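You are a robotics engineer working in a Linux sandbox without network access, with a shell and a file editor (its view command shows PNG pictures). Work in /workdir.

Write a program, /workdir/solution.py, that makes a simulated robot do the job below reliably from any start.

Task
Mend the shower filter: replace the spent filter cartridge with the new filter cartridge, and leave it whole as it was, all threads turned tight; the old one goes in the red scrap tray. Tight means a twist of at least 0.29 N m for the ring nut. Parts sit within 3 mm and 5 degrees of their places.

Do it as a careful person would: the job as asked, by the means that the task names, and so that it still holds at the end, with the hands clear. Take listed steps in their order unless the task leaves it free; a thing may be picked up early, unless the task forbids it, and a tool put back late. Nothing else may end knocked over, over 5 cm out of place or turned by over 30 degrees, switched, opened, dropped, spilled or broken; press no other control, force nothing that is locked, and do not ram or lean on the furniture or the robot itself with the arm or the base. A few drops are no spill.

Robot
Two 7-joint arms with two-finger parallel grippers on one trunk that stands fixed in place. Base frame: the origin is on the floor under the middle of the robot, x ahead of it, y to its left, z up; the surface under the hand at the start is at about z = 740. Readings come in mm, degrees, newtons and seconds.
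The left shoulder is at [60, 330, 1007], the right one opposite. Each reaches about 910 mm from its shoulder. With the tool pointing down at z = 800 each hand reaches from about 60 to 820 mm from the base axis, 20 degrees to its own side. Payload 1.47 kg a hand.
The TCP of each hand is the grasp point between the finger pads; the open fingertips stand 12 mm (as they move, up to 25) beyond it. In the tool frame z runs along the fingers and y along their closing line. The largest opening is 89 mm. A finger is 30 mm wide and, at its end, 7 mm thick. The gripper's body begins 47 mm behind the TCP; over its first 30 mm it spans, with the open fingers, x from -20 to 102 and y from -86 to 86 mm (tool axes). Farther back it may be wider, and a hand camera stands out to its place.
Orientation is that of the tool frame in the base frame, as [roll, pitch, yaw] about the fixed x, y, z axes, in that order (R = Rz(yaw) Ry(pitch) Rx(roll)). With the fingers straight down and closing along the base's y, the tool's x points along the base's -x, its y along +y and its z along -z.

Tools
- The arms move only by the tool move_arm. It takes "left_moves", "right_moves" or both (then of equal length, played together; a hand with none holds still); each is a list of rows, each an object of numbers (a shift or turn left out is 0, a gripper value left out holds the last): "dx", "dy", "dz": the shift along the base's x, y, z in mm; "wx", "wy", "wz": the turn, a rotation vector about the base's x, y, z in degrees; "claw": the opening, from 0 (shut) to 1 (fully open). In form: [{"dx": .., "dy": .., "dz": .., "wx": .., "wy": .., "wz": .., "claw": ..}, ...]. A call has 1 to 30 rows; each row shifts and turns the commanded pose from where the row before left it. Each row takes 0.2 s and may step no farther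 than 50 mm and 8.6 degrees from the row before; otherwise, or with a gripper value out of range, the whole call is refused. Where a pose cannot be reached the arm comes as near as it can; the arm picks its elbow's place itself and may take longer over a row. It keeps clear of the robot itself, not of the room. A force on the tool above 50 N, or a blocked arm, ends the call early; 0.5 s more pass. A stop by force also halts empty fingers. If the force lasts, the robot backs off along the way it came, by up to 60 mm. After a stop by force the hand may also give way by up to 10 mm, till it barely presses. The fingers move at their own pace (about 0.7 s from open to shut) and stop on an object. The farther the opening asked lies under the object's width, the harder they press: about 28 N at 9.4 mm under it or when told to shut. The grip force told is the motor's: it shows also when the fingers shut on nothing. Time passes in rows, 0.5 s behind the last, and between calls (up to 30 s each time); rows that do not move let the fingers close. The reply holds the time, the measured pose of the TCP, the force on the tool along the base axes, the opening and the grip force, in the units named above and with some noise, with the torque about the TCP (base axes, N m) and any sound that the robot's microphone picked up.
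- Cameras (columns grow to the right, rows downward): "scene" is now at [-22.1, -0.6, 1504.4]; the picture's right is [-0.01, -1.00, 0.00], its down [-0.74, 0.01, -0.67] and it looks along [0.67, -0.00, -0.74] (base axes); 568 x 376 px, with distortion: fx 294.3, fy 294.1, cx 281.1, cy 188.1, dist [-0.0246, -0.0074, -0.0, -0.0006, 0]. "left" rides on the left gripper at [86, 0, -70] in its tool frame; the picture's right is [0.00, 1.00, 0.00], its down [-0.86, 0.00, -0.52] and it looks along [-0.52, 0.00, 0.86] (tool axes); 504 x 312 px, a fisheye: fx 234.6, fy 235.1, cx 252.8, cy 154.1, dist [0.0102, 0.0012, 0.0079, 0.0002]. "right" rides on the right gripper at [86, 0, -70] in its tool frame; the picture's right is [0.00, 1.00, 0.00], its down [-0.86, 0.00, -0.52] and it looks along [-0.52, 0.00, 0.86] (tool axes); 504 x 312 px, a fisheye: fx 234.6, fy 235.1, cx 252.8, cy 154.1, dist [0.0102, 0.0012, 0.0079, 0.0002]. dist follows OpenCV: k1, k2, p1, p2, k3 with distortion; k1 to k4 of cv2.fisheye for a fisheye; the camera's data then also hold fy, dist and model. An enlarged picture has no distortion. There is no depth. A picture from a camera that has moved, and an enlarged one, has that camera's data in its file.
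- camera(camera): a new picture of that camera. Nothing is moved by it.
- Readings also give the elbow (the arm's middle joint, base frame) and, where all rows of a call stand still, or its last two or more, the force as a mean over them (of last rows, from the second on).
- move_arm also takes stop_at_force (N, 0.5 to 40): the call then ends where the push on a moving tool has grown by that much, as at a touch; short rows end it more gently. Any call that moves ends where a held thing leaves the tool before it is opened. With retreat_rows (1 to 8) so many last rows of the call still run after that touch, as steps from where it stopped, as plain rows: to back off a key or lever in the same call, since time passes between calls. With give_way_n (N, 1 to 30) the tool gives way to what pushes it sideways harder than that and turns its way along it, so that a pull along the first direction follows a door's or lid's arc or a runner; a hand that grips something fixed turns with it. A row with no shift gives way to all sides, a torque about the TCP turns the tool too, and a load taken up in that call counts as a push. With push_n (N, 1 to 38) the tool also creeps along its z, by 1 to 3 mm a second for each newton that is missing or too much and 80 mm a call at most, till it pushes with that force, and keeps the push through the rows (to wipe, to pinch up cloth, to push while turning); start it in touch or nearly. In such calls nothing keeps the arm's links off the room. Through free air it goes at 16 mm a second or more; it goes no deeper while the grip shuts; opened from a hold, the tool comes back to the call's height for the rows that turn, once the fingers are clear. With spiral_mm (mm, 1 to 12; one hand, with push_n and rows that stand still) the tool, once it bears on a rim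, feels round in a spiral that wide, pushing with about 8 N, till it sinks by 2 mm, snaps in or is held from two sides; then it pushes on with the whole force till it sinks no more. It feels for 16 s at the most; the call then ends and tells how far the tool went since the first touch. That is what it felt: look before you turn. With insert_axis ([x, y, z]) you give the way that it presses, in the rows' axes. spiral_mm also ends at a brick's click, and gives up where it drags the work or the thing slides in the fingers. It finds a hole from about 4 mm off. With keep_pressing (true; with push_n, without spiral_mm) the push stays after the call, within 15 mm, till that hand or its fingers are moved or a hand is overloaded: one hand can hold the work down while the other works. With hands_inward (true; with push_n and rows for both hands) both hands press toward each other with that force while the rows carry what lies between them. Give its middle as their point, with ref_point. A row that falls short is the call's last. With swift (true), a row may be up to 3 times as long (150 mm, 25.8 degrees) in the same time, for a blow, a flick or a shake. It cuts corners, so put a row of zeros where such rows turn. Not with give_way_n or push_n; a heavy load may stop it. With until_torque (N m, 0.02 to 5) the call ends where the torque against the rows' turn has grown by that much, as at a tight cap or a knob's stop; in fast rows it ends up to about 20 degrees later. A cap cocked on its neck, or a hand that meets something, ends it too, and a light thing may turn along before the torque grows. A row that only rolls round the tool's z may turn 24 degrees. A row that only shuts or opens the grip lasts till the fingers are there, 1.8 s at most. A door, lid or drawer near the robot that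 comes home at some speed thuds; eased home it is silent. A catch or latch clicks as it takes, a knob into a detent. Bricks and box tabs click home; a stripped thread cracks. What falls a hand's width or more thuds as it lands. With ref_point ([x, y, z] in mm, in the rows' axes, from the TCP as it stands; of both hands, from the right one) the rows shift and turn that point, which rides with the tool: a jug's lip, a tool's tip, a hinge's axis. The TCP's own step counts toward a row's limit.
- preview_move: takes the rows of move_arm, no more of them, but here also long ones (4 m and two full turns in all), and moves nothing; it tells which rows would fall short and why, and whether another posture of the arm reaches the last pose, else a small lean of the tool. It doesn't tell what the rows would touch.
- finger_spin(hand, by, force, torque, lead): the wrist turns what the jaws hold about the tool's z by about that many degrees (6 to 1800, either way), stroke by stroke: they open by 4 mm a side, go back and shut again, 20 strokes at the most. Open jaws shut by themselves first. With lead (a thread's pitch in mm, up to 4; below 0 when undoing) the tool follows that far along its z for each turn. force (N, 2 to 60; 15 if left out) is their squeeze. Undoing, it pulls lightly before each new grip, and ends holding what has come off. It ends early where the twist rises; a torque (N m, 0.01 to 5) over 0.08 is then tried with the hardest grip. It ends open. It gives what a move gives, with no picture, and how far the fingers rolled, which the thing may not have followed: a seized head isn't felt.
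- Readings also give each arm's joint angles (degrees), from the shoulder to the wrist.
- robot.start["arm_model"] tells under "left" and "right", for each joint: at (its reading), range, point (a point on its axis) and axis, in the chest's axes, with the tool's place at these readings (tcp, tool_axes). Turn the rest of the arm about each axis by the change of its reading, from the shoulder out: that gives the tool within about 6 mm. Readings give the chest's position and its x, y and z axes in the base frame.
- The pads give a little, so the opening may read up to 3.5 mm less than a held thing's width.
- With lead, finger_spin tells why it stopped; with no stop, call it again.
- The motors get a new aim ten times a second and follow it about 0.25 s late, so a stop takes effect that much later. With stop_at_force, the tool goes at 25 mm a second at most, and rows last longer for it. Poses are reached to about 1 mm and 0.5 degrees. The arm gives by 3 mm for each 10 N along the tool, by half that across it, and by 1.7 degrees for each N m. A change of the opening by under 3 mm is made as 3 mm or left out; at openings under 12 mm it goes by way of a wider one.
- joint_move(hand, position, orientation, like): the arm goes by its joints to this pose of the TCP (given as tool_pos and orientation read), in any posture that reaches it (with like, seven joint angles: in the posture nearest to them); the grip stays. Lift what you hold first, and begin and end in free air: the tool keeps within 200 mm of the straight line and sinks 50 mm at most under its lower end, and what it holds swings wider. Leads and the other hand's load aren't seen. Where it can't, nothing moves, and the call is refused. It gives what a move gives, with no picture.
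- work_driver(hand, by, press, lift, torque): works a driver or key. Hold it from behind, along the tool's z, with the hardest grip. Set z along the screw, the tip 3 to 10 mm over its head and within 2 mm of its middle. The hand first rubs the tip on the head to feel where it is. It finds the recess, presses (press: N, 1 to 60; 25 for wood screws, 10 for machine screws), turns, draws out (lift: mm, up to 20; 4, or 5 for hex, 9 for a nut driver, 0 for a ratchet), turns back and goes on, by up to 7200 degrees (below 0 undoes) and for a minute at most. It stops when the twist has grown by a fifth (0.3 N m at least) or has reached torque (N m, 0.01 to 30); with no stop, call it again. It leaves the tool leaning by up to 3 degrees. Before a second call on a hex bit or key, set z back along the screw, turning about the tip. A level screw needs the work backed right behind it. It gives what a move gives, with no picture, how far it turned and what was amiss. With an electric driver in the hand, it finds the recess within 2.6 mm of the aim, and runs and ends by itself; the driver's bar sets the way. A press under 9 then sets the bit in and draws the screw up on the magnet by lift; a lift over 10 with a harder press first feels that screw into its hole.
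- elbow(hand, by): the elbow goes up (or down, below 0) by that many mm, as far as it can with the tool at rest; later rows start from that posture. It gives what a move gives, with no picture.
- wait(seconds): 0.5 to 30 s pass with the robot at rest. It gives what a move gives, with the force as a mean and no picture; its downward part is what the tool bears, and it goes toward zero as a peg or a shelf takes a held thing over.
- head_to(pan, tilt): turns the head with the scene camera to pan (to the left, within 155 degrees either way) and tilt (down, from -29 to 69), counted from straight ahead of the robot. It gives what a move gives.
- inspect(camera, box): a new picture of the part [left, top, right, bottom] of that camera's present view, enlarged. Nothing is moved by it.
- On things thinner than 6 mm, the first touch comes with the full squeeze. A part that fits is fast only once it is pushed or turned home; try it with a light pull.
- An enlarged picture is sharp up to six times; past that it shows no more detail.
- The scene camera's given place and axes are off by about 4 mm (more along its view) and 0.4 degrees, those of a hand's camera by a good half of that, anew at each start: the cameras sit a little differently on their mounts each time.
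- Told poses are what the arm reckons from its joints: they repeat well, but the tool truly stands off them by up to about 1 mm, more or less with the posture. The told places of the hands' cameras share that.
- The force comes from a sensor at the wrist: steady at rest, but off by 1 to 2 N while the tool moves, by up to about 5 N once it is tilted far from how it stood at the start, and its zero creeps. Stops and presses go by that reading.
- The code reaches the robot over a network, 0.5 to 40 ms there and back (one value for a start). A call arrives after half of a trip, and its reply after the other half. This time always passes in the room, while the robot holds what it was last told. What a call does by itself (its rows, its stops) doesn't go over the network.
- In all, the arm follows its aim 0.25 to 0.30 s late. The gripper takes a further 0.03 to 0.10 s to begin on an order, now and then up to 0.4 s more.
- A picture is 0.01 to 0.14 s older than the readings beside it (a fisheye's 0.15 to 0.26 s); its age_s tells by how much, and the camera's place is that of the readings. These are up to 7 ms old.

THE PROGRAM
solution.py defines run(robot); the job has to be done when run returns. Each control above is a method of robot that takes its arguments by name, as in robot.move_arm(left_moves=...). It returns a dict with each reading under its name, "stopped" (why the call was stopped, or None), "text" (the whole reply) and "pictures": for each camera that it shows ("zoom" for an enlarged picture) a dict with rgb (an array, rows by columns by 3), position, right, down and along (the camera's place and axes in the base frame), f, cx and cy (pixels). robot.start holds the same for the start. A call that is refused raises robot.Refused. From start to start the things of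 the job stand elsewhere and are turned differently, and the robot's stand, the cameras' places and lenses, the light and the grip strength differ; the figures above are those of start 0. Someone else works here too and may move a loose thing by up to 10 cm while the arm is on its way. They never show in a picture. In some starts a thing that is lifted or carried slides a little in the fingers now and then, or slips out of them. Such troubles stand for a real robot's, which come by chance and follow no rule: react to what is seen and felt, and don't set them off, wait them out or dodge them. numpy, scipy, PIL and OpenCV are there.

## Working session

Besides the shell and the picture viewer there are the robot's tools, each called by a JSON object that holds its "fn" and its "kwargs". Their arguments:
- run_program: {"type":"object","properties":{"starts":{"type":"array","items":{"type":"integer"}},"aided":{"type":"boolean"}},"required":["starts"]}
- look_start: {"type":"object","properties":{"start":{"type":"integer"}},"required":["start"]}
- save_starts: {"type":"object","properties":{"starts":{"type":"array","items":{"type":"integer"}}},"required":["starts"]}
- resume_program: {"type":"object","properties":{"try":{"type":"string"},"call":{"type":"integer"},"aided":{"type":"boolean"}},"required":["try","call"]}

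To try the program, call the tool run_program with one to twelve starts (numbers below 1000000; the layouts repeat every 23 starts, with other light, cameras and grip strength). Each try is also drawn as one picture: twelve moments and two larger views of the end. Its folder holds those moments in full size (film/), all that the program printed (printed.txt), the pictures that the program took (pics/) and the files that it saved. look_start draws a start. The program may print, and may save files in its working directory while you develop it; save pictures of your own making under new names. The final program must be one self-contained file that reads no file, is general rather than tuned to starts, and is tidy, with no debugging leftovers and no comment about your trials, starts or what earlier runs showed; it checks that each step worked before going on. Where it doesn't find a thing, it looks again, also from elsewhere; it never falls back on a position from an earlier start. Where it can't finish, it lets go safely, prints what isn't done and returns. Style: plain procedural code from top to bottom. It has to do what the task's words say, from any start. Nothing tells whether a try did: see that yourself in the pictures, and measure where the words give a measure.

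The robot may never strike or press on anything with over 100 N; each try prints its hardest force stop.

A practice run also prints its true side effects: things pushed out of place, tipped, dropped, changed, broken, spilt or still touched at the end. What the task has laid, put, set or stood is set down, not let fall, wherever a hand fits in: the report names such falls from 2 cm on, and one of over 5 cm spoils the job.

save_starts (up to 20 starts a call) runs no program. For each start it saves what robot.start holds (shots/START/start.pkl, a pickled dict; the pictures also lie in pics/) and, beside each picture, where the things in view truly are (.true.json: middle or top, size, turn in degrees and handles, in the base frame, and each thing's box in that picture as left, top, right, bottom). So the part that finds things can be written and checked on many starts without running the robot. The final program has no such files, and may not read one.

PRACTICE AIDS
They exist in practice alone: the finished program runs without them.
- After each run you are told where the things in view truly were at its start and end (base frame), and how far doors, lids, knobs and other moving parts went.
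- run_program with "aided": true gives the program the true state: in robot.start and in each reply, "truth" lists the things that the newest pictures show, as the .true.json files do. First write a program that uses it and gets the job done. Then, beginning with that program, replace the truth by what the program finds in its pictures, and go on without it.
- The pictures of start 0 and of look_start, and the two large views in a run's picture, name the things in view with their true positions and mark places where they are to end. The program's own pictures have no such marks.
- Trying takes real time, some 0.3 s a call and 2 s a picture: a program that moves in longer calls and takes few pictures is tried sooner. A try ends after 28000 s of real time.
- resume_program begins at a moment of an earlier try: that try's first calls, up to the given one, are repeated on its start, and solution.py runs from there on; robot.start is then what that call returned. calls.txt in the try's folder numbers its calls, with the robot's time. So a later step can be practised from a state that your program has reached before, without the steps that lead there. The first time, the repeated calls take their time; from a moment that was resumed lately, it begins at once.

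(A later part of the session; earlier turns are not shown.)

```bash
cd /workdir && cat src/a_head.py src/b_vision.py
```

```text
"""Replaces the cartridge of the shower filter, using the scene camera, the hand cameras and touch.

Lengths are in mm, angles in degrees. A pose of a hand is [x, y, z, heading, lean]: the fingers close
level and across the heading, and point down and, by the lean, along the heading.
A part is told by the middle of its foot and by its axis, which points from the foot to the top.
"""
import itertools

import cv2
import numpy as np
from scipy.spatial.transform import Rotation

UP = np.array([0.0, 0.0, 1.0])
SIDE = {'left': 1, 'right': -1}
TABLE_GUESS = 740.0

# seat: the foot's height over the table in the whole filter; holds: where the pads may grip, over the foot.
PARTS = {
    'old': dict(label='spent cartridge', radius=16.0, height=72, seat=53, holds=(42, 25, 54)),
    'new': dict(label='new cartridge', radius=16.0, height=72, seat=53, holds=(42, 25, 54)),
    'strainer': dict(label='strainer ring', radius=16.5, height=14, seat=115, holds=(20.5, 7)),
    'dome': dict(label='clear dome', radius=21.5, height=93, seat=46, holds=(54, 36, 72)),
    'nut': dict(label='ring nut', radius=29.0, height=18, seat=36, holds=(20.5, 9)),
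}
BUILD_ORDER = ['new', 'strainer', 'dome', 'nut']
PITCH = 1.4
THREAD_LENGTH = 8.5
NUT_WIDTH = 2 * PARTS['nut']['radius']
NUT_SAG = 12.0
TIGHT = 0.29
GAPE = 17.0


# ---------------------------------------------------------------- geometry

def unit(v):
    return v / np.maximum(np.linalg.norm(v, axis=-1, keepdims=True), 1e-9)


def ramp(x, low, high):
    return np.clip((x - low) / (high - low), 0, 1)


def wrap(angle):
    return (angle + 180) % 360 - 180


def level(heading):
    """The level direction of a heading."""
    a = np.radians(heading)
    return np.stack([np.cos(a), np.sin(a), 0 * a], -1)


def heading_of(v):
    return np.degrees(np.arctan2(v[..., 1], v[..., 0]))


def tilt_of(axis):
    return np.degrees(np.arccos(np.clip(axis[2], -1, 1)))


def frame_of(axis):
    """A right-handed frame whose third column is the axis."""
    first = unit(np.cross([0, 1, 0] if abs(axis[2]) > 0.7 else UP, axis))
    return np.column_stack([first, np.cross(axis, first), axis])


def middle_of(name, foot, axis):
    return foot + axis * PARTS[name]['height'] / 2


def body_of(name, foot, axis):
    """Points on the mantle of a part."""
    part = PARTS[name]
    ring = part['radius'] * level(np.arange(0, 360, 30)) @ frame_of(axis).T
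    return np.vstack([foot + ring + axis * z for z in np.linspace(0, part['height'], 2 + part['height'] // 30)])


def tool_axes(pose):
    return Rotation.from_euler('ZY', [pose[3], -pose[4]], degrees=True).as_matrix() * [-1, 1, -1]


def raised(pose, by):
    return pose + [0, 0, by, 0, 0]


def finger_tip(width):
    """How far the fingertips stand beyond the TCP at that opening."""
    return np.sqrt(55 ** 2 - (width / 2 - 9) ** 2) - 30


def hand_points(width):
    """Points on the fingers, palm, camera and wrist, in the tool frame."""
    half, tip = width / 2, finger_tip(width)
    fingers = [(half, tip), (half + 7, tip), (half, tip - 25), (half + 14, tip - 25), (half + 42, tip - 52),
               (half + 42, -77)]
    points = [(x, side * y, z) for y, z in fingers for x in (-15, 0, 15) for side in (-1, 1)]
    points += [(x, y, -47) for x in (-20, 20) for y in (-40, -20, 0, 20, 40)]
    points += [(x, y, z) for x, z in ((60, -55), (97, -66), (102, -95)) for y in (-24, 0, 24)]
    points += [(x, y, z) for x, y, _ in 47 * level(np.arange(0, 360, 30)) for z in range(-90, -270, -25)]
    return np.array(points)


def shoulder(hand):
    return np.array([60.0, 330.0 * SIDE[hand], 1007.0])


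def twist_of(hand, pose):
    """The heading against the line from the shoulder. The wrist can turn from just over 0 to just under 360."""
    return (SIDE[hand] * (pose[3] - heading_of(pose[:3] - shoulder(hand))) + 5) % 360 - 5


def twisted(hand, point, twist):
    """The heading that has that twist at that point."""
    return heading_of(point - shoulder(hand)) + SIDE[hand] * twist


def spare_reach(hand, pose):
    """How much farther the arm could stretch, at the pose or on the way up from it."""
    along = tool_axes(pose)[:, 2]
    arms = pose[:3] - 247 * along - shoulder(hand) + np.outer([0, 120], UP)
    return 649 - np.hypot(arms @ along, np.linalg.norm(np.cross(arms, along), axis=1) - 76).max()


# ---------------------------------------------------------------- pictures

# Each part is round. Its profile runs from the foot outward and up, as (radius, height, colour of the
# surface from there to the next point): 1 is the part's own colour, 2 is white and 0 is neither.
CARTRIDGE = [(4.5, 0, 1), (16, 0.01, 1), (16, 5.6, 1), (15.55, 5.61, 2), (15.55, 56, 1), (16, 56.01, 1), (16, 62, 1),
             (6, 62.01, 1), (6, 70.5, 1), (4.9, 72, 1), (0, 72.01, 1)]
PROFILE = {
    'new': CARTRIDGE,
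    'old': [(r, z, 1) for r, z, _ in CARTRIDGE],
    'strainer': [(7.2, 0, 1), (16, 0.01, 1), (16.5, 0.5, 1), (16.5, 13.5, 1), (16.2, 14, 1), (7.2, 13.99, 1),
                 (7.2, 0, 1)],
    'nut': [(25.3, 0, 1), (28.2, 0.01, 1), (29, 1, 1), (29, 17.3, 1), (28.6, 18, 1), (22.2, 17.99, 1), (22.2, 15, 1),
            (25.3, 14.99, 1), (25.3, 0, 1)],
    'dome': [(0, 0, 0), (21.7, 0.01, 0), (21.7, 18.2, 1), (21.7, 20, 0), (21.7, 83, 1), (21.7, 85.3, 0), (0, 93, 0)],
}
# Turned end for end within this length from its foot, a part looks much the same.
EVEN_LENGTH = {'old': 62, 'new': 62, 'strainer': 14, 'dome': 103.3, 'nut': 18}
RIGID = (0.001, 0.001)
TABLE_TINT = np.array([0.8, 1.0, 1.3])
GRID = np.stack(np.meshgrid(np.arange(300, 1050, 3.0), np.arange(-600, 600, 3.0), indexing='ij'), -1)


def project(pic, points):
    """Pixels of points in an enlarged picture."""
    d = (points - pic['eye']) @ pic['axes']
    return d[..., :2] / np.maximum(d[..., 2:], 1.0) * pic['f'] + pic['centre']


def sample(image, pixels):
    """The picture's values at those pixels, and zero beside it."""
    grid = np.asarray(pixels, np.float32).reshape(len(pixels), -1, 2)
    values = cv2.remap(image, grid[..., 0], grid[..., 1], cv2.INTER_LINEAR)
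    return values.reshape(np.shape(pixels)[:-1] + image.shape[2:])


def disc(radius):
    return cv2.getStructuringElement(cv2.MORPH_ELLIPSE, (2 * radius + 1, 2 * radius + 1))


def white_balance(rgb):
    """The gains that give the blue table its usual tint in this camera."""
    rgb = cv2.blur(np.asarray(rgb, np.float32), (5, 5)).reshape(-1, 3) + 4
    tints = rgb / rgb[:, 1:2]
    bluish = (tints[:, 2] > 1.08) & (tints[:, 0] < 0.97) & (rgb[:, 1] > 35)
    return (TABLE_TINT / np.median(tints[bluish], 0) if bluish.any() else np.ones(3)).astype(np.float32)


def colour_map(pic, name):
    """How well each pixel matches the colour of that thing, from 0 to 1. Of the dome, only the bands show."""
    r, g, b = np.moveaxis(np.log(pic['rgb'] + 4), -1, 0)
    red, blue = r - g, b - g
    if name == 'strainer':
        return ramp(np.maximum(red, blue), -0.08, -0.35)
    if name == 'new':
        return ramp(red + blue, -0.1, -0.45) * ramp(blue, 0, 0.2) * ramp(blue, 0.9, 0.7)
    if name == 'nut':
        return ramp(blue, 0.4, 0.6) * ramp(blue + 0.3 * red, 0.25, 0.42)
    if name == 'old':
        return ramp(red, 0.12, 0.42) * ramp(red + 0.45 * blue, -0.15, 0.1) * ramp(red + blue, 1.3, 0.9)
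    if name == 'tray':
        return ramp(red + blue, 0.8, 1.2)
    if name == 'clutter':
        return ramp(red + blue, 0.8, 0.6) * ramp(np.hypot(red + 0.22, blue - 0.25), 0.12, 0.22)
    grey = ramp(np.hypot(red, blue), 0.3, 0.18)
    if name == 'white':
        return grey * ramp(g, 3.7, 4.4)
    band = disc(int(1.6 * pic['scale']) + 1)
    around = cv2.morphologyEx(r, cv2.MORPH_CLOSE, band)
    light = ramp(r - cv2.morphologyEx(r, cv2.MORPH_OPEN, band), 0.06, 0.35) * grey
    return np.maximum(light, ramp(around - r, 0.5, 1.0)) * ramp(around, 3.2, 3.8)


def top_view(pics, name, height):
    """The colour map over GRID, as it would be for flat things at that height."""
    points = np.dstack([GRID, np.full(GRID.shape[:2], height)])
    return np.max([sample(colour_map(pic, name), project(pic, points)) for pic in pics], 0)


def first_hit(name, eye, directions):
    """Casts rays, given in the part's frame, at its profile. Returns the colours that they meet, 0 for a miss."""
    profile = np.array(PROFILE[name], float)
    r0, z0, colour = profile[:-1].T
    r1, z1, _ = profile[1:].T
    slope = (r1 - r0) / (z1 - z0)
    d = directions[:, None, :]
    k0, k1 = r0 + slope * (eye[2] - z0), slope * d[..., 2]
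    a = d[..., 0] ** 2 + d[..., 1] ** 2 - k1 ** 2
    b = d[..., 0] * eye[0] + d[..., 1] * eye[1] - k0 * k1
    c = eye[0] ** 2 + eye[1] ** 2 - k0 ** 2
    root = np.sqrt(np.maximum(b * b - a * c, 0))
    t = np.stack([(-b - root) / a, (-b + root) / a])
    share = (eye[2] + t * d[..., 2] - z0) / (z1 - z0)
    t = np.where((root > 0) & (t > 0) & (share >= 0) & (share <= 1), t, np.inf).min(0)
    return np.where(np.isfinite(t.min(1)), colour[t.argmin(1)], 0)


def outline(name, foot, axis, eye):
    """The points at which a colour of the part ends as seen from eye, the ways out of it, and where it is white."""
    frame = frame_of(axis)
    eye = (eye - foot) @ frame
    profile = np.array(PROFILE[name], float)[:, :2]
    points, tangents = [], []
    for r, z in profile:
        angles = np.linspace(0, 360, int(4 * r), endpoint=False)
        points.append(r * level(angles) + UP * z)
        tangents.append(level(angles + 90))
    for (r0, z0), (r1, z1) in zip(profile[:-1], profile[1:]):
        if r0 == r1 and abs(z1 - z0) > 3 and r0 < np.hypot(*eye[:2]):
            heights = np.linspace(z0, z1, int(abs(z1 - z0) / 1.5) + 2)[1:-1]
            for side in (-1, 1):
                angle = heading_of(eye) + side * np.degrees(np.arccos(r0 / np.hypot(*eye[:2])))
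                points.append(r0 * level(angle) + np.outer(heights, UP))
                tangents.append(np.tile(UP, (len(heights), 1)))
    points = np.vstack(points)
    across = unit(np.cross(np.vstack(tangents), points - eye))
    one, other = (first_hit(name, eye, points + step * across - eye) for step in (-0.08, 0.08))
    leads = (one == 1) | (other == 0)
    edge = one != other
    outward = across * np.where(leads, 1, -1)[:, None]
    return foot + points[edge] @ frame.T, outward[edge] @ frame.T, np.where(leads, one, other)[edge] == 2


def part_colours(pic, name):
    return np.dstack([colour_map(pic, name), colour_map(pic, 'white')])


def shift_grid(spans, step, axes):
    """Shifts of up to the spans along as many of the axes."""
    steps = [np.arange(-span, span + 0.01, step) for span in spans]
    return np.stack(np.meshgrid(*steps), -1).reshape(-1, len(spans)) @ axes[:, :len(spans)].T


def match(pic, colours, name, foot, axis, shifts, step):
    """How well the part's outline follows the colours at the best of the shifts, and its foot and axis there."""
    points, outward, white = (values[::2] for values in outline(name, foot, axis, pic['eye']))
    if len(points) < 10:
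        return 0, foot, axis
    colours = cv2.GaussianBlur(colours, (0, 0), 0.35 * step * pic['scale'])
    inside, outside = (sample(colours, project(pic, points + outward * by + shifts[:, None]))
                       for by in (-0.6 if name == 'dome' else -step, step + 0.6))
    scores = np.where(white, *(inside - outside).transpose(2, 0, 1)[::-1]).mean(1)
    return scores.max(), foot + shifts[scores.argmax()], axis


def find_edges(pic, colours, white, pixels, normals, reach):
    """Along each normal, the offset (pixels) of the best edge out of the colour, and its quality from 0 to 1."""
    step = max(0.7, reach / 14)
    t = np.arange(-reach - 4 * step, reach + 4.5 * step, step)
    grid = pixels[:, None] + normals[:, None] * t[:, None]
    both, rgb = sample(colours, grid), sample(pic['rgb'], grid)
    colour = np.where(white[:, None], both[..., 1], both[..., 0])
    drop = np.maximum(colour[:, :-6] - colour[:, 6:], 0)
    contrast = np.linalg.norm(rgb[:, 4:-2] - rgb[:, 2:-4], axis=-1)
    t = t[3:-3]
    best = np.clip((np.sqrt(drop) * contrast * np.exp(-(t / reach) ** 2)).argmax(1), 1, len(t) - 2)
    rows = np.arange(len(best))
    near = contrast[rows[:, None], best[:, None] + [-1, 0, 1]]
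    shift = np.clip((near[:, 0] - near[:, 2]) / np.minimum(2 * (near @ [1, -2, 1]), -1e-3), -1, 1)
    inside = ((pixels > 5) & (pixels < np.array(colours.shape[1::-1]) - 6)).all(1)
    return t[best] + shift * step, ramp(drop[rows, best], 0.1, 0.45) * inside


def fit(pic, colours, name, foot, axis, give):
    """Fits a part's outline to a picture. give tells how far (radians) its axis may be off, toward the camera
    and sideways. Returns the share of the outline that was seen, the foot and the axis."""
    drift, firm = np.zeros(5), 1 / np.r_[8, 8, 8, give] ** 2
    for span in np.geomspace(2.6, 0.8, 7):
        middle, side = middle_of(name, foot, axis), pic['axes'][:, 0]
        hinge = unit(side - axis * (axis @ side) + 0.001 * frame_of(axis)[:, 0])
        hinges = np.column_stack([hinge, np.cross(axis, hinge)])
        points, outward, white = outline(name, foot, axis, pic['eye'])
        if len(points) < 20:
            return 0, foot, axis
        pixels = project(pic, points)
        normals = project(pic, points + outward) - pixels
        offset, quality = find_edges(pic, colours, white, pixels, unit(normals), max(2.5, span * pic['scale']))
        gap = offset / np.maximum(np.linalg.norm(normals, axis=1), 1e-3)
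        slopes = np.column_stack([outward, np.cross(points - middle, outward) @ hinges])
        change = np.zeros(5)
        for width in np.array([1.5, 0.7, 0.4, 0.3]) * span:
            weight = quality / (1 + ((gap - slopes @ change) / width) ** 2) ** 2 / (0.5 * span) ** 2
            change = np.linalg.solve(slopes.T @ (slopes * weight[:, None]) + np.diag(firm),
                                     slopes.T @ (weight * gap) - firm * drift)
        drift += change
        axis = Rotation.from_rotvec(hinges @ change[3:]).apply(axis)
        foot = middle + change[:3] - axis * PARTS[name]['height'] / 2
    return np.sum(quality * ramp(abs(gap), 0.6, 0.25)) / len(gap), foot, axis


def best_of(finds):
    return max(finds, key=lambda found: found[0])


def recognise(pic, name, foot, axis, reach, give):
    """The best fit, as in fit, within reach of a pose: across the picture, along it and, if given, straight down.
    The axis is kept unless another one fits clearly better, and by far better if the pose itself fits."""
    colours, middle = part_colours(pic, name), middle_of(name, foot, axis)
    shifts = shift_grid(reach, 1.5, np.column_stack([pic['axes'][:, :2], UP]))
    fits = [fit(pic, colours, name, foot, axis, RIGID)]
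    for pitch, slack in ((0, RIGID), (0, give), (-14, give), (14, give))[:1 if give == RIGID else 4]:
        turned = Rotation.from_rotvec(pitch * pic['axes'][:, 0], degrees=True).apply(axis)
        _, *start = match(pic, colours, name, middle - turned * PARTS[name]['height'] / 2, turned, shifts, 1.0)
        fits.append(fit(pic, colours, name, *start, slack))
    kept, best = best_of(fits[:2]), best_of(fits)
    if np.linalg.norm(fits[0][1] - foot) < 1.5 and fits[0][0] > 0.65 * best[0]:
        return fits[0]
    return best if best[0] > 1.15 * kept[0] + 0.03 else kept


def ring_colours(pic, foot, axis, circles):
    """The colours along circles (radius, height) round the axis."""
    points = np.array([foot + (r * level(np.arange(0, 360, 4)) + UP * z) @ frame_of(axis).T for r, z in circles])
    return sample(pic['rgb'], project(pic, points))


def ring_contrast(pic, foot, axis, circles, percent):
    """How much the colours differ between two circles, as a percentile."""
    one, other = np.log(ring_colours(pic, foot, axis, circles) + 4)
    return np.percentile(np.linalg.norm(one - other, axis=1), percent)


def right_way_round(pic, name, foot, axis):
    """Turns the pose of a loose part end for end where the picture shows that it is so. The strainer has holes
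    in its top only, the nut is narrow at its underside, the cartridge has a dark bore in its foot, and the dome
    has a flange beyond one of its bands, at the end that mostly lies higher."""
    length = EVEN_LENGTH[name]
    face = length * ((pic['eye'] - foot) @ axis > length / 2)
    facing, other_foot, wrong = unit(pic['eye'] - foot - face * axis) @ axis, foot + length * axis, False
    if not ring_colours(pic, foot, axis, [(PARTS[name]['radius'] / 2, face)]).any(-1).all():
        return foot, axis
    if name == 'strainer' and abs(facing) > 0.15:
        wrong = (ring_contrast(pic, foot, axis, [(11.7, face), (14.8, face)], 85) > 0.58) != (facing > 0)
    elif name == 'nut' and abs(facing) > 0.25:
        wrong = (ring_contrast(pic, foot, axis, [(23.4, face), (27, face)], 50) > 0.55) == (facing > 0)
    elif name == 'new' and abs(axis[2]) < 0.5 and abs(facing) > 0.47:
        bore, around = np.median(ring_colours(pic, foot, axis, [(2.2, face), (11, face)]).sum(-1), 1) + 12
        wrong = (around > 1.3 * bore) == (facing > 0)
    elif name == 'dome' and abs(axis[2]) < 0.5:
        flange, odds = [(23.3, 1.5), (27, -2.5)], 1.4 / np.exp(np.clip(10 * axis[2], -1, 1))
        wrong = ring_contrast(pic, other_foot, -axis, flange, 50) > odds * ring_contrast(pic, foot, axis, flange, 50)
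    return (other_foot, -axis) if wrong else (foot, axis)
```

```bash
cd /workdir && cat src/c_motion.py
```

```text
# ---------------------------------------------------------------- moving the hands

def read_frame(job, hand):
    """The measured place and axes of the tool."""
    reply = job['reply']
    axes = Rotation.from_euler('xyz', reply[hand + '_orientation'], degrees=True).as_matrix()
    return np.array(reply[hand + '_tool_pos'], float), axes


def read_pose(job, hand):
    place, axes = read_frame(job, hand)
    heading = heading_of(axes[:, 1]) - 90
    return np.r_[place, heading, np.degrees(np.arctan2(axes[:, 2] @ level(heading), -axes[2, 2]))]


def read_width(job, hand):
    return job['reply'][hand + '_gripper_width']


def held_pose(job):
    place, axes = read_frame(job, job['held']['hand'])
    return place + axes @ job['held']['foot'], axes @ job['held']['axis']


def lose_hold(job):
    """Notes where the load left the fingers. It counts as lost till it is seen."""
    foot, axis = held_pose(job)
    for name in [job['held']['name']] + ['nut'] * int(job['held']['rider']):
        job['parts'][name] = dict(at='lost', foot=foot, axis=axis)
    job['held'] = None


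def play(job, hand, rows, **stops):
    """Plays rows. Returns False if one of the given stops ended them, and raises at any other trouble."""
    for first in range(0, len(rows), 30):
        job['reply'] = job['robot'].move_arm(**{hand + '_moves': rows[first:first + 30]}, **stops)
        stopped, held = job['reply']['stopped'], job['held']
        if held and ('left the tool' in (stopped or '') or read_width(job, hand) < held['width'] - 6):
            lose_hold(job)
            set_jaws(job, hand, held['width'] + GAPE)
            raise RuntimeError(f"the {PARTS[held['name']]['label']} slipped out of the fingers")
        if stopped and stops:
            return False
        if stopped or 'out of reach' in job['reply']['text']:
            raise RuntimeError(f"the {hand} hand did not get there ({stopped or 'out of reach'})")
    return True


def follow(job, hand, poses, mm=25.0, degrees=7.0, **stops):
    """Moves through the poses in rows of at most so many mm and degrees."""
    place, axes = read_frame(job, hand)
    rows = []
    for pose in poses:
        shift = pose[:3] - place
        turn = Rotation.from_matrix(tool_axes(pose) @ axes.T).as_rotvec(degrees=True)
        count = int(max(np.linalg.norm(shift) / mm, np.linalg.norm(turn) / degrees)) + 1
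        rows += [dict(zip(('dx', 'dy', 'dz', 'wx', 'wy', 'wz'), (np.r_[shift, turn] / count).tolist()))] * count
        place, axes = pose[:3], tool_axes(pose)
    return play(job, hand, rows + [{'dz': 0}], **stops)


def set_jaws(job, hand, width):
    play(job, hand, [{'claw': float(np.clip(width / 89, 0, 1))}, {'dz': 0}])


def obstacles(job, *without):
    """The filter, the parts and the tray's rim, as upright cylinders: x, y, radius and the height of the top."""
    x, y, table = job['filter']
    things = [(x, y, 29, table + 32), (x, y, 24.5, table + 46), (x, y, 17, table + 53), (x, y, 5, table + 65),
              (x, y, 52, table + 7)]
    for side in (-1, 1):
        things += [(x, y + side * 42, 17, table + 29), (x, y + side * 46, 24, table + 10)]
    for name, part in job['parts'].items():
        if name not in without and part['at'] != 'lost':
            foot, axis, radius, height = part['foot'], part['axis'], PARTS[name]['radius'], PARTS[name]['height']
            top, length = body_of(name, foot, axis)[:, 2].max(), height * axis
            if height < radius and abs(axis[2]) < 0.2:
                length, radius = 1.7 * radius * np.cross(axis, UP), height / 2
            if part['at'] != 'filter':
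                radius += 5
            elif name in ('old', 'new'):
                things.append((*foot[:2], 7, top))
                top -= 13
            for share in np.linspace(-0.5, 0.5, 1 if tilt_of(axis) < 5 else 4):
                things.append((*(middle_of(name, foot, axis) + share * length)[:2], radius, top))
    return np.vstack([things, job['rim']])


def side_gaps(points, things):
    return np.linalg.norm(points[:, None, :2] - things[:, :2], axis=-1) - things[:, 2]


def gaps_to(job, points, things):
    """How near the points come to each of the things and to the clutter."""
    things = np.vstack([things, job['clutter']])
    return np.maximum(side_gaps(points, things), points[:, 2:] - things[:, 3]).min(0)


def load_points(held, sag):
    """Points on the held part and on the nut, if that rides on it and hangs so far below, in the tool frame."""
    body = body_of(held['name'], held['foot'], held['axis'])
    return np.vstack([body, body_of('nut', held['foot'] - sag * held['axis'], held['axis'])]) if held['rider'] else body


def carried_points(job, hand):
    """Points on the hand and on what it holds, in the tool frame."""
    points = hand_points(read_width(job, hand))
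    return np.vstack([points, load_points(job['held'], NUT_SAG)]) if job['held'] else points


def safe_height(job, pose, points, things):
    """The TCP's height at which these points pass over everything. An empty hand stays above all loose parts;
    a load gets more room over tall things, as it may slide down on the way."""
    points, table = points @ tool_axes(pose).T + [pose[0], pose[1], 0], job['filter'][2]
    tops = np.where(side_gaps(points, things) < 14, things[:, 3], table).max(1)
    tops = tops + 12 * (tops > table + 40) if job['held'] else np.maximum(tops, table + 92)
    return np.max(tops + 18 - points[:, 2])


def drawn_in(job, hand, pose):
    """The pose, drawn toward the shoulder till the hand is in reach, with room to rise, and clear of the clutter."""
    pose, points = pose.copy(), carried_points(job, hand) @ tool_axes(pose).T
    while spare_reach(hand, pose) < 8 or side_gaps(points + pose[:3], job['clutter']).min(initial=np.inf) < 15:
        pose[:3] -= 5 * unit(pose[:3] - shoulder(hand))
    return pose


def travel(job, hand, goal):
    """Takes the hand to the goal, or as low over it as is safe. A load is kept low over what it passes."""
    start = read_pose(job, hand)
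    twists = twist_of(hand, start), twist_of(hand, goal)
    count = 2 + int(max(np.linalg.norm(goal[:2] - start[:2]) / 15, abs(twists[1] - twists[0]) / 5,
                        abs(goal[4] - start[4]) / 5))
    poses = np.linspace(start, goal, count)
    poses[:, 3] = twisted(hand, poses[:, :3], np.linspace(*twists, count))
    for pose in poses[1:-1]:
        pose[:] = drawn_in(job, hand, pose)
    points, things = carried_points(job, hand), obstacles(job, job['held'] and job['held']['name'])
    needed = np.array([safe_height(job, pose, points, things) for pose in poses])
    steps = abs(np.subtract.outer(range(count), range(count)))
    heights = (needed - 22 * np.maximum(steps - 1, 0)).max(1)
    if job['held']:
        poses[:, 2] = heights
    else:
        poses[:, 2] = np.maximum(poses[:, 2], heights)
    if poses[0, 2] > start[2] + 3:
        follow(job, hand, poses[:1] if spare_reach(hand, start) > 0 else [drawn_in(job, hand, poses[0])], mm=20)
    follow(job, hand, [*poses[1:], np.r_[goal[:2], max(goal[2], needed[-1]), goal[3:]]], mm=30 if job['held'] else 45)


def go_to_station(job, hand, bearing, twist):
    """Draws the empty hand back and holds it high near its shoulder, with the elbow up and the wrist bent."""
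    pose = read_pose(job, hand)
    out = (pose[:3] - shoulder(hand)) * [1, 1, 0]
    if np.linalg.norm(out) > 560 or pose[2] < 1000:
        travel(job, hand, np.r_[shoulder(hand) + unit(out) * min(500, np.linalg.norm(out)) + UP * 10, pose[3:]])
    pose = np.r_[shoulder(hand) + 330 * level(bearing) + UP * 55, bearing + SIDE[hand] * twist, 0]
    orientation = Rotation.from_matrix(tool_axes(pose)).as_euler('xyz', degrees=True)
    job['reply'] = job['robot'].joint_move(hand=hand, position=pose[:3].tolist(), orientation=orientation.tolist(),
                                           like=[float(-SIDE[hand] * bearing), -29, 0, 129, 0, 80, float(twist - 180)])


def park(job, hand):
    if hand not in job['parked']:
        go_to_station(job, hand, 30.0 * SIDE[hand], 45)
        job['parked'].add(hand)


def park_both(job):
    for hand in SIDE:
        park(job, hand)


def approach(job, hand, goal):
    """Brings the empty hand over the goal with the other one out of the way. Wide turns are made at a station."""
    park(job, 'left' if hand == 'right' else 'right')
    now, joints = read_pose(job, hand), job['reply'][hand + '_joint angles']
    if (hand in job['parked'] or abs(twist_of(hand, now) - twist_of(hand, goal)) > 100 or now[4] * goal[4] < -100
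            or abs(joints[2]) > 20 or joints[5] < 3):
        go_to_station(job, hand, heading_of(goal[:3] - shoulder(hand)), twist_of(hand, goal))
        job['parked'].discard(hand)
    travel(job, hand, goal)


# ---------------------------------------------------------------- choosing grips

def strain(job, hand, pose, points, things):
    """How awkward a pose is for the arm and how close it comes to things; infinite where it will not do."""
    twist = twist_of(hand, pose)
    outward, spare = abs(wrap(twist if pose[4] > 0 else twist - 180)), spare_reach(hand, pose)
    wrist_straight = outward < 19 and abs(pose[4]) + spare / 10 > 36
    if spare < 12 or abs(pose[4]) > 58 or not 10 < twist < 350 or wrist_straight:
        return np.inf
    points = points @ tool_axes(pose).T + pose[:3]
    gaps = gaps_to(job, points, things)
    if gaps.min() < 2.5 or points[:, 2].min() < job['filter'][2] + 1:
        return np.inf
    crowding = np.sum(ramp(np.sort(gaps)[:4], 22, 0) ** 2)
    return (25 * crowding + 25 * ramp(spare, 70, 0) + 8 * ramp(outward, 35, 10) + abs(wrap(twist - 45)) / 15
            + job['dice'].uniform(0, 6 * job['setbacks']))


def grip_width(name, hold):
    """A part is held across its axis, so far over its foot, or by its ends where the hold is None."""
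    return PARTS[name]['height'] if hold is None else 2 * PARTS[name]['radius']


def jaw_points(width):
    return np.vstack([hand_points(width + GAPE), hand_points(width)])


def grip_pose(name, part, heading, lean, hold):
    """The pose at which the pads close on the part, with their corners over its underside. A part that stands on
    its head is taken a little short, so that the corners also clear the side it is laid on."""
    if hold is None:
        point = middle_of(name, part['foot'], part['axis']) - (PARTS[name]['radius'] - 7) * level(heading)
    else:
        point = part['foot'] + part['axis'] * hold - 3 * np.sign(lean) * level(heading) * (part['axis'][2] < -0.9)
    pose = np.r_[point, heading, lean]
    axes = tool_axes(pose)
    underside = body_of(name, part['foot'], part['axis'])[:, 2].min()
    pose[2] = max(pose[2], underside + 2.8 + 10 * abs(axes[2, 2]) + 15 * abs(axes[2, 0]))
    pose[:3] -= axes[:, 2] * (finger_tip(grip_width(name, hold)) - 10)
    return pose


def is_in_nut(job, foot, axis):
    """Whether a dome with that pose passes through the nut."""
    nut = job['parts']['nut']
    off = middle_of('nut', nut['foot'], nut['axis']) - middle_of('dome', foot, axis)
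    return abs(off @ axis) < 54 and np.linalg.norm(np.cross(off, axis)) < 12


def nut_rides(job):
    """Whether the nut is round the dome, so that it comes along on the dome's flange."""
    return is_in_nut(job, job['parts']['dome']['foot'], job['parts']['dome']['axis'])


def with_rider(job, name):
    return ['dome', 'nut'] if name == 'dome' and nut_rides(job) else [name]


def rider_top(job, name):
    """How far over the part's foot the nut ends, if it rides on it."""
    part, nut = job['parts'][name], job['parts']['nut']
    along = (body_of('nut', nut['foot'], nut['axis']) - part['foot']) @ part['axis']
    return along.max() if len(with_rider(job, name)) > 1 else 0


def in_tool(job, name, hold, place, axes):
    """The part as a tool at that place and with those axes would hold it. The pads centre it and square it up."""
    part = job['parts'][name]
    middle = (middle_of(name, part['foot'], part['axis']) - place) @ axes * [1, 0, 1]
    axis = unit(part['axis'] @ axes * ([0, 1, 0] if hold is None else [1, 0, 1]))
    return dict(name=name, foot=middle - axis * PARTS[name]['height'] / 2, axis=axis, by_ends=hold is None,
                width=grip_width(name, hold), rider=len(with_rider(job, name)) > 1)


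def grips(job, hand, name):
    """The ways for this hand to take the part, as (cost, pose, hold), best first."""
    part, things = job['parts'][name], obstacles(job, name)
    holds = [hold for hold in PARTS[name]['holds'] if hold > rider_top(job, name)]
    along, standing = heading_of(part['axis']), abs(part['axis'][2]) > 0.985
    if standing:
        headings = twisted(hand, part['foot'], np.r_[23:114:10, 247:338:10])
        leans = (45, 35, 25, 10) if part['axis'][2] > 0 else (45, 40, -45)
    else:
        headings, leans = (along, along + 180), (-50, -45, -38, -25, -12, 0, 12, 25, 38, 45, 50)
    ways = [(hold, headings, leans, 12 * rank) for rank, hold in enumerate(holds)]
    if abs(part['axis'][2]) < 0.3:
        ways += [(hold, along + np.array([-15, 15, 165, 195]), leans, 70) for hold in holds]
        if PARTS[name]['height'] < 80:
            ways += [(None, (along - 90 + skew, along + 90 + skew), (25, 10, 40, 0), 100 + 3 * abs(skew))
                     for skew in (0, -11, 11)]
    found = []
    for hold, headings, leans, extra in ways:
        points = jaw_points(grip_width(name, hold))
        for heading, lean in itertools.product(headings, leans):
            pose = grip_pose(name, part, heading, lean, hold)
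            cost = strain(job, hand, pose, points, things) + extra + standing * abs(abs(lean) - 37) / 2
            if np.isfinite(cost):
                found.append((cost, pose, hold))
    return sorted(found, key=lambda option: option[0])


def is_raised(job, place):
    return place[2] > job['filter'][2] + 20


def lay_pose(held, place, heading, pitch):
    """The pose at which the held part rests on place, with its axis pitched that far from upright along the heading."""
    lean = 20 if held['by_ends'] else wrap(np.degrees(np.arctan2(-held['axis'][0], -held['axis'][2])) - pitch)
    pose = np.r_[place, heading, lean]
    body = load_points(held, 0) @ tool_axes(pose).T
    pose[:3] -= [*body[:, :2].mean(0), body[:, 2].min()]
    return pose


def lay_options(job, hand, held, start, places):
    """The ways to set the held part down from the pose start, as (cost, pose, place, pitch), best first.
    Off the filter, one that is hard to right may be laid down: across the arm's line, where it is easy to take."""
    things, points = obstacles(job, held['name']), jaw_points(held['width'])
    found = []
    for (place, extra), pitch in itertools.product(places, (0, 90, -90)):
        twists = np.arange(23, 114, 10)
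        if (is_raised(job, place) if pitch else held['by_ends']):
            continue
        if pitch and len(places) > 1:
            twists = twists[:2] if held['by_ends'] else twists[6:9]
        for twist in twists if twist_of(hand, start) < 180 else 360 - twists:
            pose = lay_pose(held, place, twisted(hand, place, twist), pitch)
            way = np.linalg.norm(pose[:2] - start[:2]) / 15 + abs(twist_of(hand, pose) - twist_of(hand, start)) / 20
            cost = strain(job, hand, pose, points, things) + extra + way + abs(pitch)
            if np.isfinite(cost):
                found.append((cost, pose, place, pitch))
    return sorted(found, key=lambda option: option[0])


def plan_move(job, name, places):
    """The best hand, grip pose and hold for bringing the part to one of the places; None if there is none."""
    best, lowest = None, np.inf
    for hand in SIDE:
        tried = set()
        for cost, pose, hold in grips(job, hand, name):
            kind = pose[4], hold, twist_of(hand, pose) < 180
            cost += 10 * (hand != job['main'])
            if kind not in tried and cost < lowest:
                tried.add(kind)
                held = in_tool(job, name, hold, pose[:3], tool_axes(pose))
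                lays = lay_options(job, hand, held, pose, places)
                if lays and cost + lays[0][0] < lowest:
                    best, lowest = (hand, pose, hold), cost + lays[0][0]
    return best


def free_spots(job, name):
    """A few places on the table with room around them and in reach of both hands, as (place, cost)."""
    spots = np.array([(x, y, job['filter'][2]) for x in range(430, 660, 20) for y in range(-300, 301, 20)], float)
    room = side_gaps(spots, np.vstack([obstacles(job, name), job['clutter']])).min(1)
    from_filter = np.linalg.norm(spots - job['filter'], axis=1)
    from_arms = np.max([np.linalg.norm((spots - shoulder(hand))[:, :2], axis=1) for hand in SIDE], 0)
    costs = 60 * ramp(room, 120, 50) + from_filter / 20 + 30 * ramp(from_arms, 680, 800)
    costs[(room < 55) | (from_filter < 175)] = np.inf
    chosen = []
    while len(chosen) < 6 and np.isfinite(costs.min()):
        chosen.append((spots[costs.argmin()], costs.min()))
        costs[np.linalg.norm(spots - chosen[-1][0], axis=1) < 60] = np.inf
    return chosen


def plan_shove(job, name):
    """How shut fingers can best shove a part toward the open table: the hand, its first and its last pose; or None.
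    The dome is best shoved so that the nut stays behind at its flange."""
    part, others, everything = job['parts'][name], obstacles(job, *with_rider(job, name)), obstacles(job)
    body, points = body_of(name, part['foot'], part['axis']), hand_points(0)
    middle, core = body.mean(0), part['foot'] + np.outer(np.linspace(0, PARTS[name]['height'], 7), part['axis'])
    toward = unit([500, middle[1] / 2, middle[2]] - middle)
    best, lowest = None, np.inf
    for way in level(heading_of(part['axis']) + np.arange(0, 360, 30)):
        gaps = [gaps_to(job, core + along * way, others).min() - PARTS[name]['radius'] for along in range(0, 26, 5)]
        jam = max(min(gaps[0], 0) - min(gaps), 0)
        if jam > 6 or way @ toward < -0.5:
            continue
        unfit = 30 * jam - 150 * way @ toward - 4 * rider_top(job, name) * way @ part['axis']
        for hand, twist, lean, gap, aside in itertools.product(
                SIDE, range(23, 340, 35), (10, 25, 45), (20, 35, 50), (0, -8, 8, -16, 16)):
            tip = middle + way * (np.min((body - middle) @ way) - gap) + aside * np.cross(way, UP)
            first = np.r_[tip, twisted(hand, tip, twist), lean]
            first[:3] -= tool_axes(first)[:, 2] * finger_tip(0)
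            first[2] = job['filter'][2] + 10 - np.min(points @ tool_axes(first)[2])
            last = first + [*way * (gap + 30), 0, 0]
            cost = unfit + lean + gap + 3 * abs(aside) + strain(job, hand, first, points, everything)
            if cost < lowest:
                cost += np.mean([strain(job, hand, pose, points, others) for pose in np.linspace(first, last, 5)[1:]])
            if cost < lowest:
                best, lowest = (hand, first, last), cost
    return best
```

```bash
cd /workdir && cat src/d_look.py
```

```text
# ---------------------------------------------------------------- looking

def camera_frame(job, camera):
    return (np.zeros(3), np.eye(3)) if camera == 'scene' else read_frame(job, camera)


def camera_mounts(job):
    """Each camera's place, axes and lens: the scene camera's in the base frame, the others' in the tool frame."""
    mounts = {}
    for camera, pic in job['reply']['pictures'].items():
        place, axes = camera_frame(job, camera)
        mounts[camera] = dict(eye=(pic['position'] - place) @ axes, f=pic['f'], centre=np.array([pic['cx'], pic['cy']]),
                              axes=axes.T @ np.column_stack([pic['right'], pic['down'], pic['along']]),
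                              size=np.array(pic['rgb'].shape[1::-1]), error=np.zeros(3), gain=white_balance(pic['rgb']))
    return mounts


def zoom(job, camera, point, radius):
    """An enlarged picture of what lies within that radius of the point. Its scale is in pixels to the mm there."""
    mount, (place, axes) = job['mounts'][camera], camera_frame(job, camera)
    d = ((point - place) @ axes - mount['eye']) @ mount['axes']
    angle = np.arctan2(np.hypot(*d[:2]), d[2])
    pixel = mount['centre'] + mount['f'] * unit(d[:2]) * (np.tan(angle) if camera == 'scene' else angle)
    half = np.clip(mount['f'] * radius / np.linalg.norm(d), 30, mount['size'][1] / 2 - 2)
    pixel = np.clip(pixel, half, mount['size'] - half - 1)
    box = np.r_[pixel - half, pixel + half].astype(int).tolist()
    pic = job['robot'].inspect(camera=camera, box=box)['pictures']['zoom']
    return dict(rgb=cv2.GaussianBlur(np.asarray(pic['rgb'], np.float32), (0, 0), 0.8) * mount['gain'],
                f=pic['f'], centre=np.array([pic['cx'], pic['cy']]), scale=pic['f'] / np.linalg.norm(d),
                eye=pic['position'] + axes @ mount['error'],
                axes=np.column_stack([pic['right'], pic['down'], pic['along']]))


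def measure(job, camera, name, foot, axis, reach=(9, 9), give=(0.15, 0.15), least=0.27):
    """Measures a part that is about where it is thought to be. Returns its foot and axis, or None if it is not there.
    From its end, a cartridge does not show how it leans, and the dome does not show at all."""
    size = np.hypot(PARTS[name]['radius'], PARTS[name]['height'] / 2)
    pic = zoom(job, camera, middle_of(name, foot, axis), size + max(reach) / 2 + 10)
    off_axis = np.linalg.norm(np.cross(pic['eye'] - foot, axis))
    if name == 'dome' and off_axis < 60:
        return foot, axis
    if name in ('old', 'new') and off_axis < 30:
        give = RIGID
    seen, foot, axis = recognise(pic, name, foot, axis, reach, give)
    if seen < least:
        return None
    in_the_open = job['parts'][name]['at'] == 'table' and camera_frame(job, camera)[0][2] > job['filter'][2] + 90
    return right_way_round(pic, name, foot, axis) if in_the_open else (foot, axis)


def height_of(job, name, foot, axis):
    """The height of a part's lowest point over the table."""
    return body_of(name, foot, axis)[:, 2].min() - job['filter'][2]


def note_part(job, name, foot, axis):
    """Notes a part's pose, and whether that is on the filter, in the tray or on the table.
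    One that would just stand on the table if it were turned end for end is so."""
    other_way = foot + EVEN_LENGTH[name] * axis, -axis
    if abs(height_of(job, name, *other_way)) < 3 and abs(height_of(job, name, foot, axis)) > 7:
        foot, axis = other_way
    foot = foot - UP * min(height_of(job, name, foot, axis), 0)
    middle, at = middle_of(name, foot, axis), 'table'
    if np.linalg.norm((middle - job['filter'])[:2]) < 25 and middle[2] > job['filter'][2] + 40:
        at = 'filter'
    elif len(job['rim']) and cv2.pointPolygonTest(np.float32(job['rim'][:, :2]), middle[:2].tolist(), True) > 12:
        at = 'tray'
    job['parts'][name] = dict(at=at, foot=foot, axis=axis)


def look_at(job, hand, name):
    part = job['parts'][name]
    found = measure(job, hand, name, part['foot'], part['axis'])
    if not found:
        part['at'] = 'lost'
        raise RuntimeError(f"the {PARTS[name]['label']} is not where it was")
    note_part(job, name, *found)


def hover_over(job, hand, point, height):
    """Brings the empty hand to where its camera sees the point well."""
    pose = np.r_[point[:2], job['filter'][2] + height, twisted(hand, point, 50), 15]
    pose[:3] -= level(pose[3]) * 0.6 * max(height - 180, 0)
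    approach(job, hand, drawn_in(job, hand, pose))


def nearer_hand(point):
    return 'left' if point[1] > 0 else 'right'


def scene_pictures(job):
    park_both(job)
    return [zoom(job, 'scene', np.array([640.0, y, TABLE_GUESS]), 290) for y in (-200, 200)]


def seat_of(job, name):
    return job['filter'] + UP * PARTS[name]['seat']


def place_filter(job, place):
    job['filter'] = place
    for name in ('old', 'strainer', 'dome', 'nut'):
        job['parts'][name] = dict(at='filter', foot=seat_of(job, name), axis=UP)


def find_filter(job):
    """Finds the filter by the green, brown and blue that its near side shows one above the other."""
    pics = scene_pictures(job)
    stacked = np.prod([cv2.GaussianBlur(top_view(pics, name, TABLE_GUESS + height), (0, 0), 4)
                       for name, height in (('strainer', 125), ('old', 95), ('nut', 45))], 0)
    if stacked.max() < 0.005:
        raise RuntimeError('the filter was not found')
    place_filter(job, np.r_[GRID.reshape(-1, 2)[stacked.argmax()] + [PARTS['old']['radius'], 0], TABLE_GUESS])
    map_clutter(job, pics)


def measure_filter(job):
    """Measures the strainer from several sides. That gives the filter's place and each camera's error."""
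    by_scene = measure(job, 'scene', 'strainer', seat_of(job, 'strainer'), UP, (30, 30), RIGID, 0.6)
    if by_scene:
        place_filter(job, np.r_[by_scene[0][:2], TABLE_GUESS])
    equations, values = [], []
    for hand in sorted(SIDE, key=lambda hand: SIDE[hand] * job['filter'][1]):
        for twist, lean in ((25, 40), (45, 15), (85, 30), (50, 35)):
            pose = drawn_in(job, hand, np.r_[job['filter'] + UP * 195, twisted(hand, job['filter'], twist), lean])
            if np.linalg.norm((pose[:3] - job['filter'])[:2]) < 40:
                approach(job, hand, pose)
                found = measure(job, hand, 'strainer', seat_of(job, 'strainer'), UP, (21, 21), RIGID, 0.6)
                if found:
                    turned = -read_frame(job, hand)[1]
                    equations.append(np.hstack([np.eye(3), turned * (hand == 'left'), turned * (hand == 'right')]))
                    values.append(found[0] - UP * PARTS['strainer']['seat'])
                    place_filter(job, values[-1])
    small_errors = 0.12 * np.eye(9)[3:]
    solution = np.linalg.pinv(np.vstack([*equations, small_errors])) @ np.r_[np.ravel(values), np.zeros(6)]
    if len(values) < 3 or abs(np.array(equations) @ solution - values).max() > 3:
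        raise RuntimeError('the filter could not be measured')
    place_filter(job, solution[:3])
    job['mounts']['left']['error'] += solution[3:6]
    job['mounts']['right']['error'] += solution[6:]
    if by_scene:
        off, ray = seat_of(job, 'strainer') - by_scene[0], unit(by_scene[0] - job['mounts']['scene']['eye'])
        job['mounts']['scene']['error'] += off - ray * (off @ ray)


def find_tray(job, pics):
    """Finds the red tray, which stands where it shows both at the table's height and at that of its rim."""
    table = job['filter'][2]
    red = np.minimum(top_view(pics, 'tray', table), top_view(pics, 'tray', table + 24))
    filled = cv2.blur(red, (41, 41))
    if filled.max() < 0.3:
        raise RuntimeError('the scrap tray was not found')
    near = np.linalg.norm(GRID - GRID.reshape(-1, 2)[filled.argmax()], axis=-1) < 115
    corners = cv2.boxPoints(cv2.minAreaRect(np.float32(GRID[near & (cv2.medianBlur(red, 3) > 0.5)])))
    rim = np.linspace(corners, np.roll(corners, -1, 0), 10, endpoint=False, axis=1).reshape(-1, 2)
    job['tray'] = np.r_[corners.mean(0), table + 4]
    job['rim'] = np.array([(*point, 6, table + 27) for point in rim])


def map_clutter(job, pics):
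    """Notes the big things that cover the table in every picture, but for the tray and the filter, as tall posts."""
    covered = top_view(pics, 'clutter', job['filter'][2]) > 0.5
    covered &= np.linalg.norm(GRID - job['filter'][:2], axis=-1) > 75
    covered = cv2.morphologyEx(cv2.medianBlur(covered.astype(np.uint8), 9), cv2.MORPH_OPEN, disc(14))
    job['open'] = job['open'] | (cv2.erode(covered, disc(5)) == 0)
    outlines = cv2.findContours(np.uint8(~job['open']), cv2.RETR_EXTERNAL, cv2.CHAIN_APPROX_NONE)[0]
    job['clutter'] = np.array([(*GRID[row, column], 7, job['filter'][2] + 280)
                               for line in outlines for column, row in line[::4, 0]]).reshape(-1, 4)


def colour_peaks(job, pics, name):
    """The few points in reach on the open table at which the part's colour shows most."""
    height = job['filter'][2] + 22
    in_reach = np.linalg.norm(abs(GRID) - shoulder('left')[:2], axis=-1) < 900
    strength = cv2.GaussianBlur(top_view(pics, name, height) * (job['open'] & in_reach), (0, 0), 4)
    peaks = []
    while len(peaks) < 7 and strength.max() > 0.02:
        peaks.append(np.r_[GRID.reshape(-1, 2)[strength.argmax()], height])
        strength[np.linalg.norm(GRID - peaks[-1][:2], axis=-1) < 45] = 0
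    return peaks


def identify(job, pic, name, hint):
    """Tries the ways in which a part may rest near the line of sight to the hint. Returns the best as fit does.
    Where a part that stands and one that lies would look alike, it is taken to stand."""
    part, table, eye = PARTS[name], job['filter'][2], pic['eye']
    colours, shifts, half = part_colours(pic, name), shift_grid((48, 48), 3.0, np.eye(3)), part['height'] / 2
    standing = [(UP, half), (UP, part['seat'] + half)] + [(-UP, half)] * (name == 'nut')
    lying = [(level(heading), part['radius']) for heading in np.arange(0.0, 360, 15)]
    fits = []
    for ways, give, bonus in ((standing, RIGID, 0.05), (lying, (0.1, 0.1), 0)):
        matches = []
        for axis, height in ways:
            middle = eye + (hint - eye) * (table + height - eye[2]) / (hint[2] - eye[2])
            matches.append(match(pic, colours, name, middle - axis * half, axis, shifts, 2.0))
        for _, *start in sorted(matches, key=lambda found: -found[0])[:3]:
            seen, foot, axis = fit(pic, colours, name, *start, give)
            fits.append((seen + bonus - 0.2 * ramp(abs(tilt_of(axis) - tilt_of(start[1])), 6, 20), seen, foot, axis))
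    _, seen, foot, axis = best_of(fits)
    height, ray = height_of(job, name, foot, axis), foot - eye
    on_filter = np.linalg.norm((foot - job['filter'])[:2]) < 30 and height > part['seat'] / 2
    shift = ray * (part['seat'] * on_filter - height) / ray[2]
    if not on_filter:
        foot, axis = right_way_round(pic, name, foot, axis)
    return seen, foot + shift, axis


def search(job, camera, pics, name):
    """Looks closely at where a part was last, at its seat and where its colour shows. Returns whether it was found.
    The spent cartridge has to show more clearly than the others, as the tray's edges look brown too.
    A dome that shows one band only is likely to have the other in the nut."""
    part, finds = job['parts'][name], []
    last = middle_of(name, part['foot'], part['axis'])
    hints = [last]
    if part['at'] == 'lost':
        hints = [np.r_[last[:2], job['filter'][2] + 22], middle_of(name, seat_of(job, name), UP)]
    for hint in hints + colour_peaks(job, pics, name):
        pic = zoom(job, camera, hint, 95)
        seen, foot, axis = identify(job, pic, name, hint)
        moved = middle_of(name, foot, axis) - last
        if part['at'] != 'lost':
            moved = np.cross(moved, unit(last - pic['eye']))
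        unmoved = np.linalg.norm(moved) < 12 and abs(axis @ part['axis']) > 0.9
        if seen > (0.47 if name == 'old' else 0.34):
            merit = seen + 0.1 * (name == 'dome' and is_in_nut(job, foot, axis))
            finds.append((merit, part['foot'], part['axis']) if unmoved else (merit, foot, axis))
            if seen > 0.65 or unmoved and name != 'dome':
                break
    if finds:
        note_part(job, name, *best_of(finds)[1:])
    return bool(finds)


def find_part(job, pics, name):
    """Finds a loose part with the scene camera or, if it is hidden from that, with the hands' cameras."""
    part = job['parts'][name]
    park_both(job)
    if search(job, 'scene', pics, name):
        return
    part['at'] = 'lost'
    for point, hand in itertools.product((part['foot'], job['filter'] + [60, 0, 0]), SIDE):
        hover_over(job, hand, point, 280)
        if search(job, hand, [zoom(job, hand, np.r_[point[:2], job['filter'][2]], 300)], name):
            return
    raise RuntimeError(f"the {PARTS[name]['label']} was not found")


def take_stock(job):
    """Finds the tray, the clutter and every part that is not on the filter."""
    pics = scene_pictures(job)
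    find_tray(job, pics)
    map_clutter(job, pics)
    for name in ('old', 'new', 'strainer', 'nut', 'dome'):
        if job['parts'][name]['at'] != 'filter':
            find_part(job, pics, name)
            if job['parts'][name]['at'] == 'filter':
                hover_over(job, nearer_hand(job['filter']), job['filter'], 180)
                look_at(job, nearer_hand(job['filter']), name)
```

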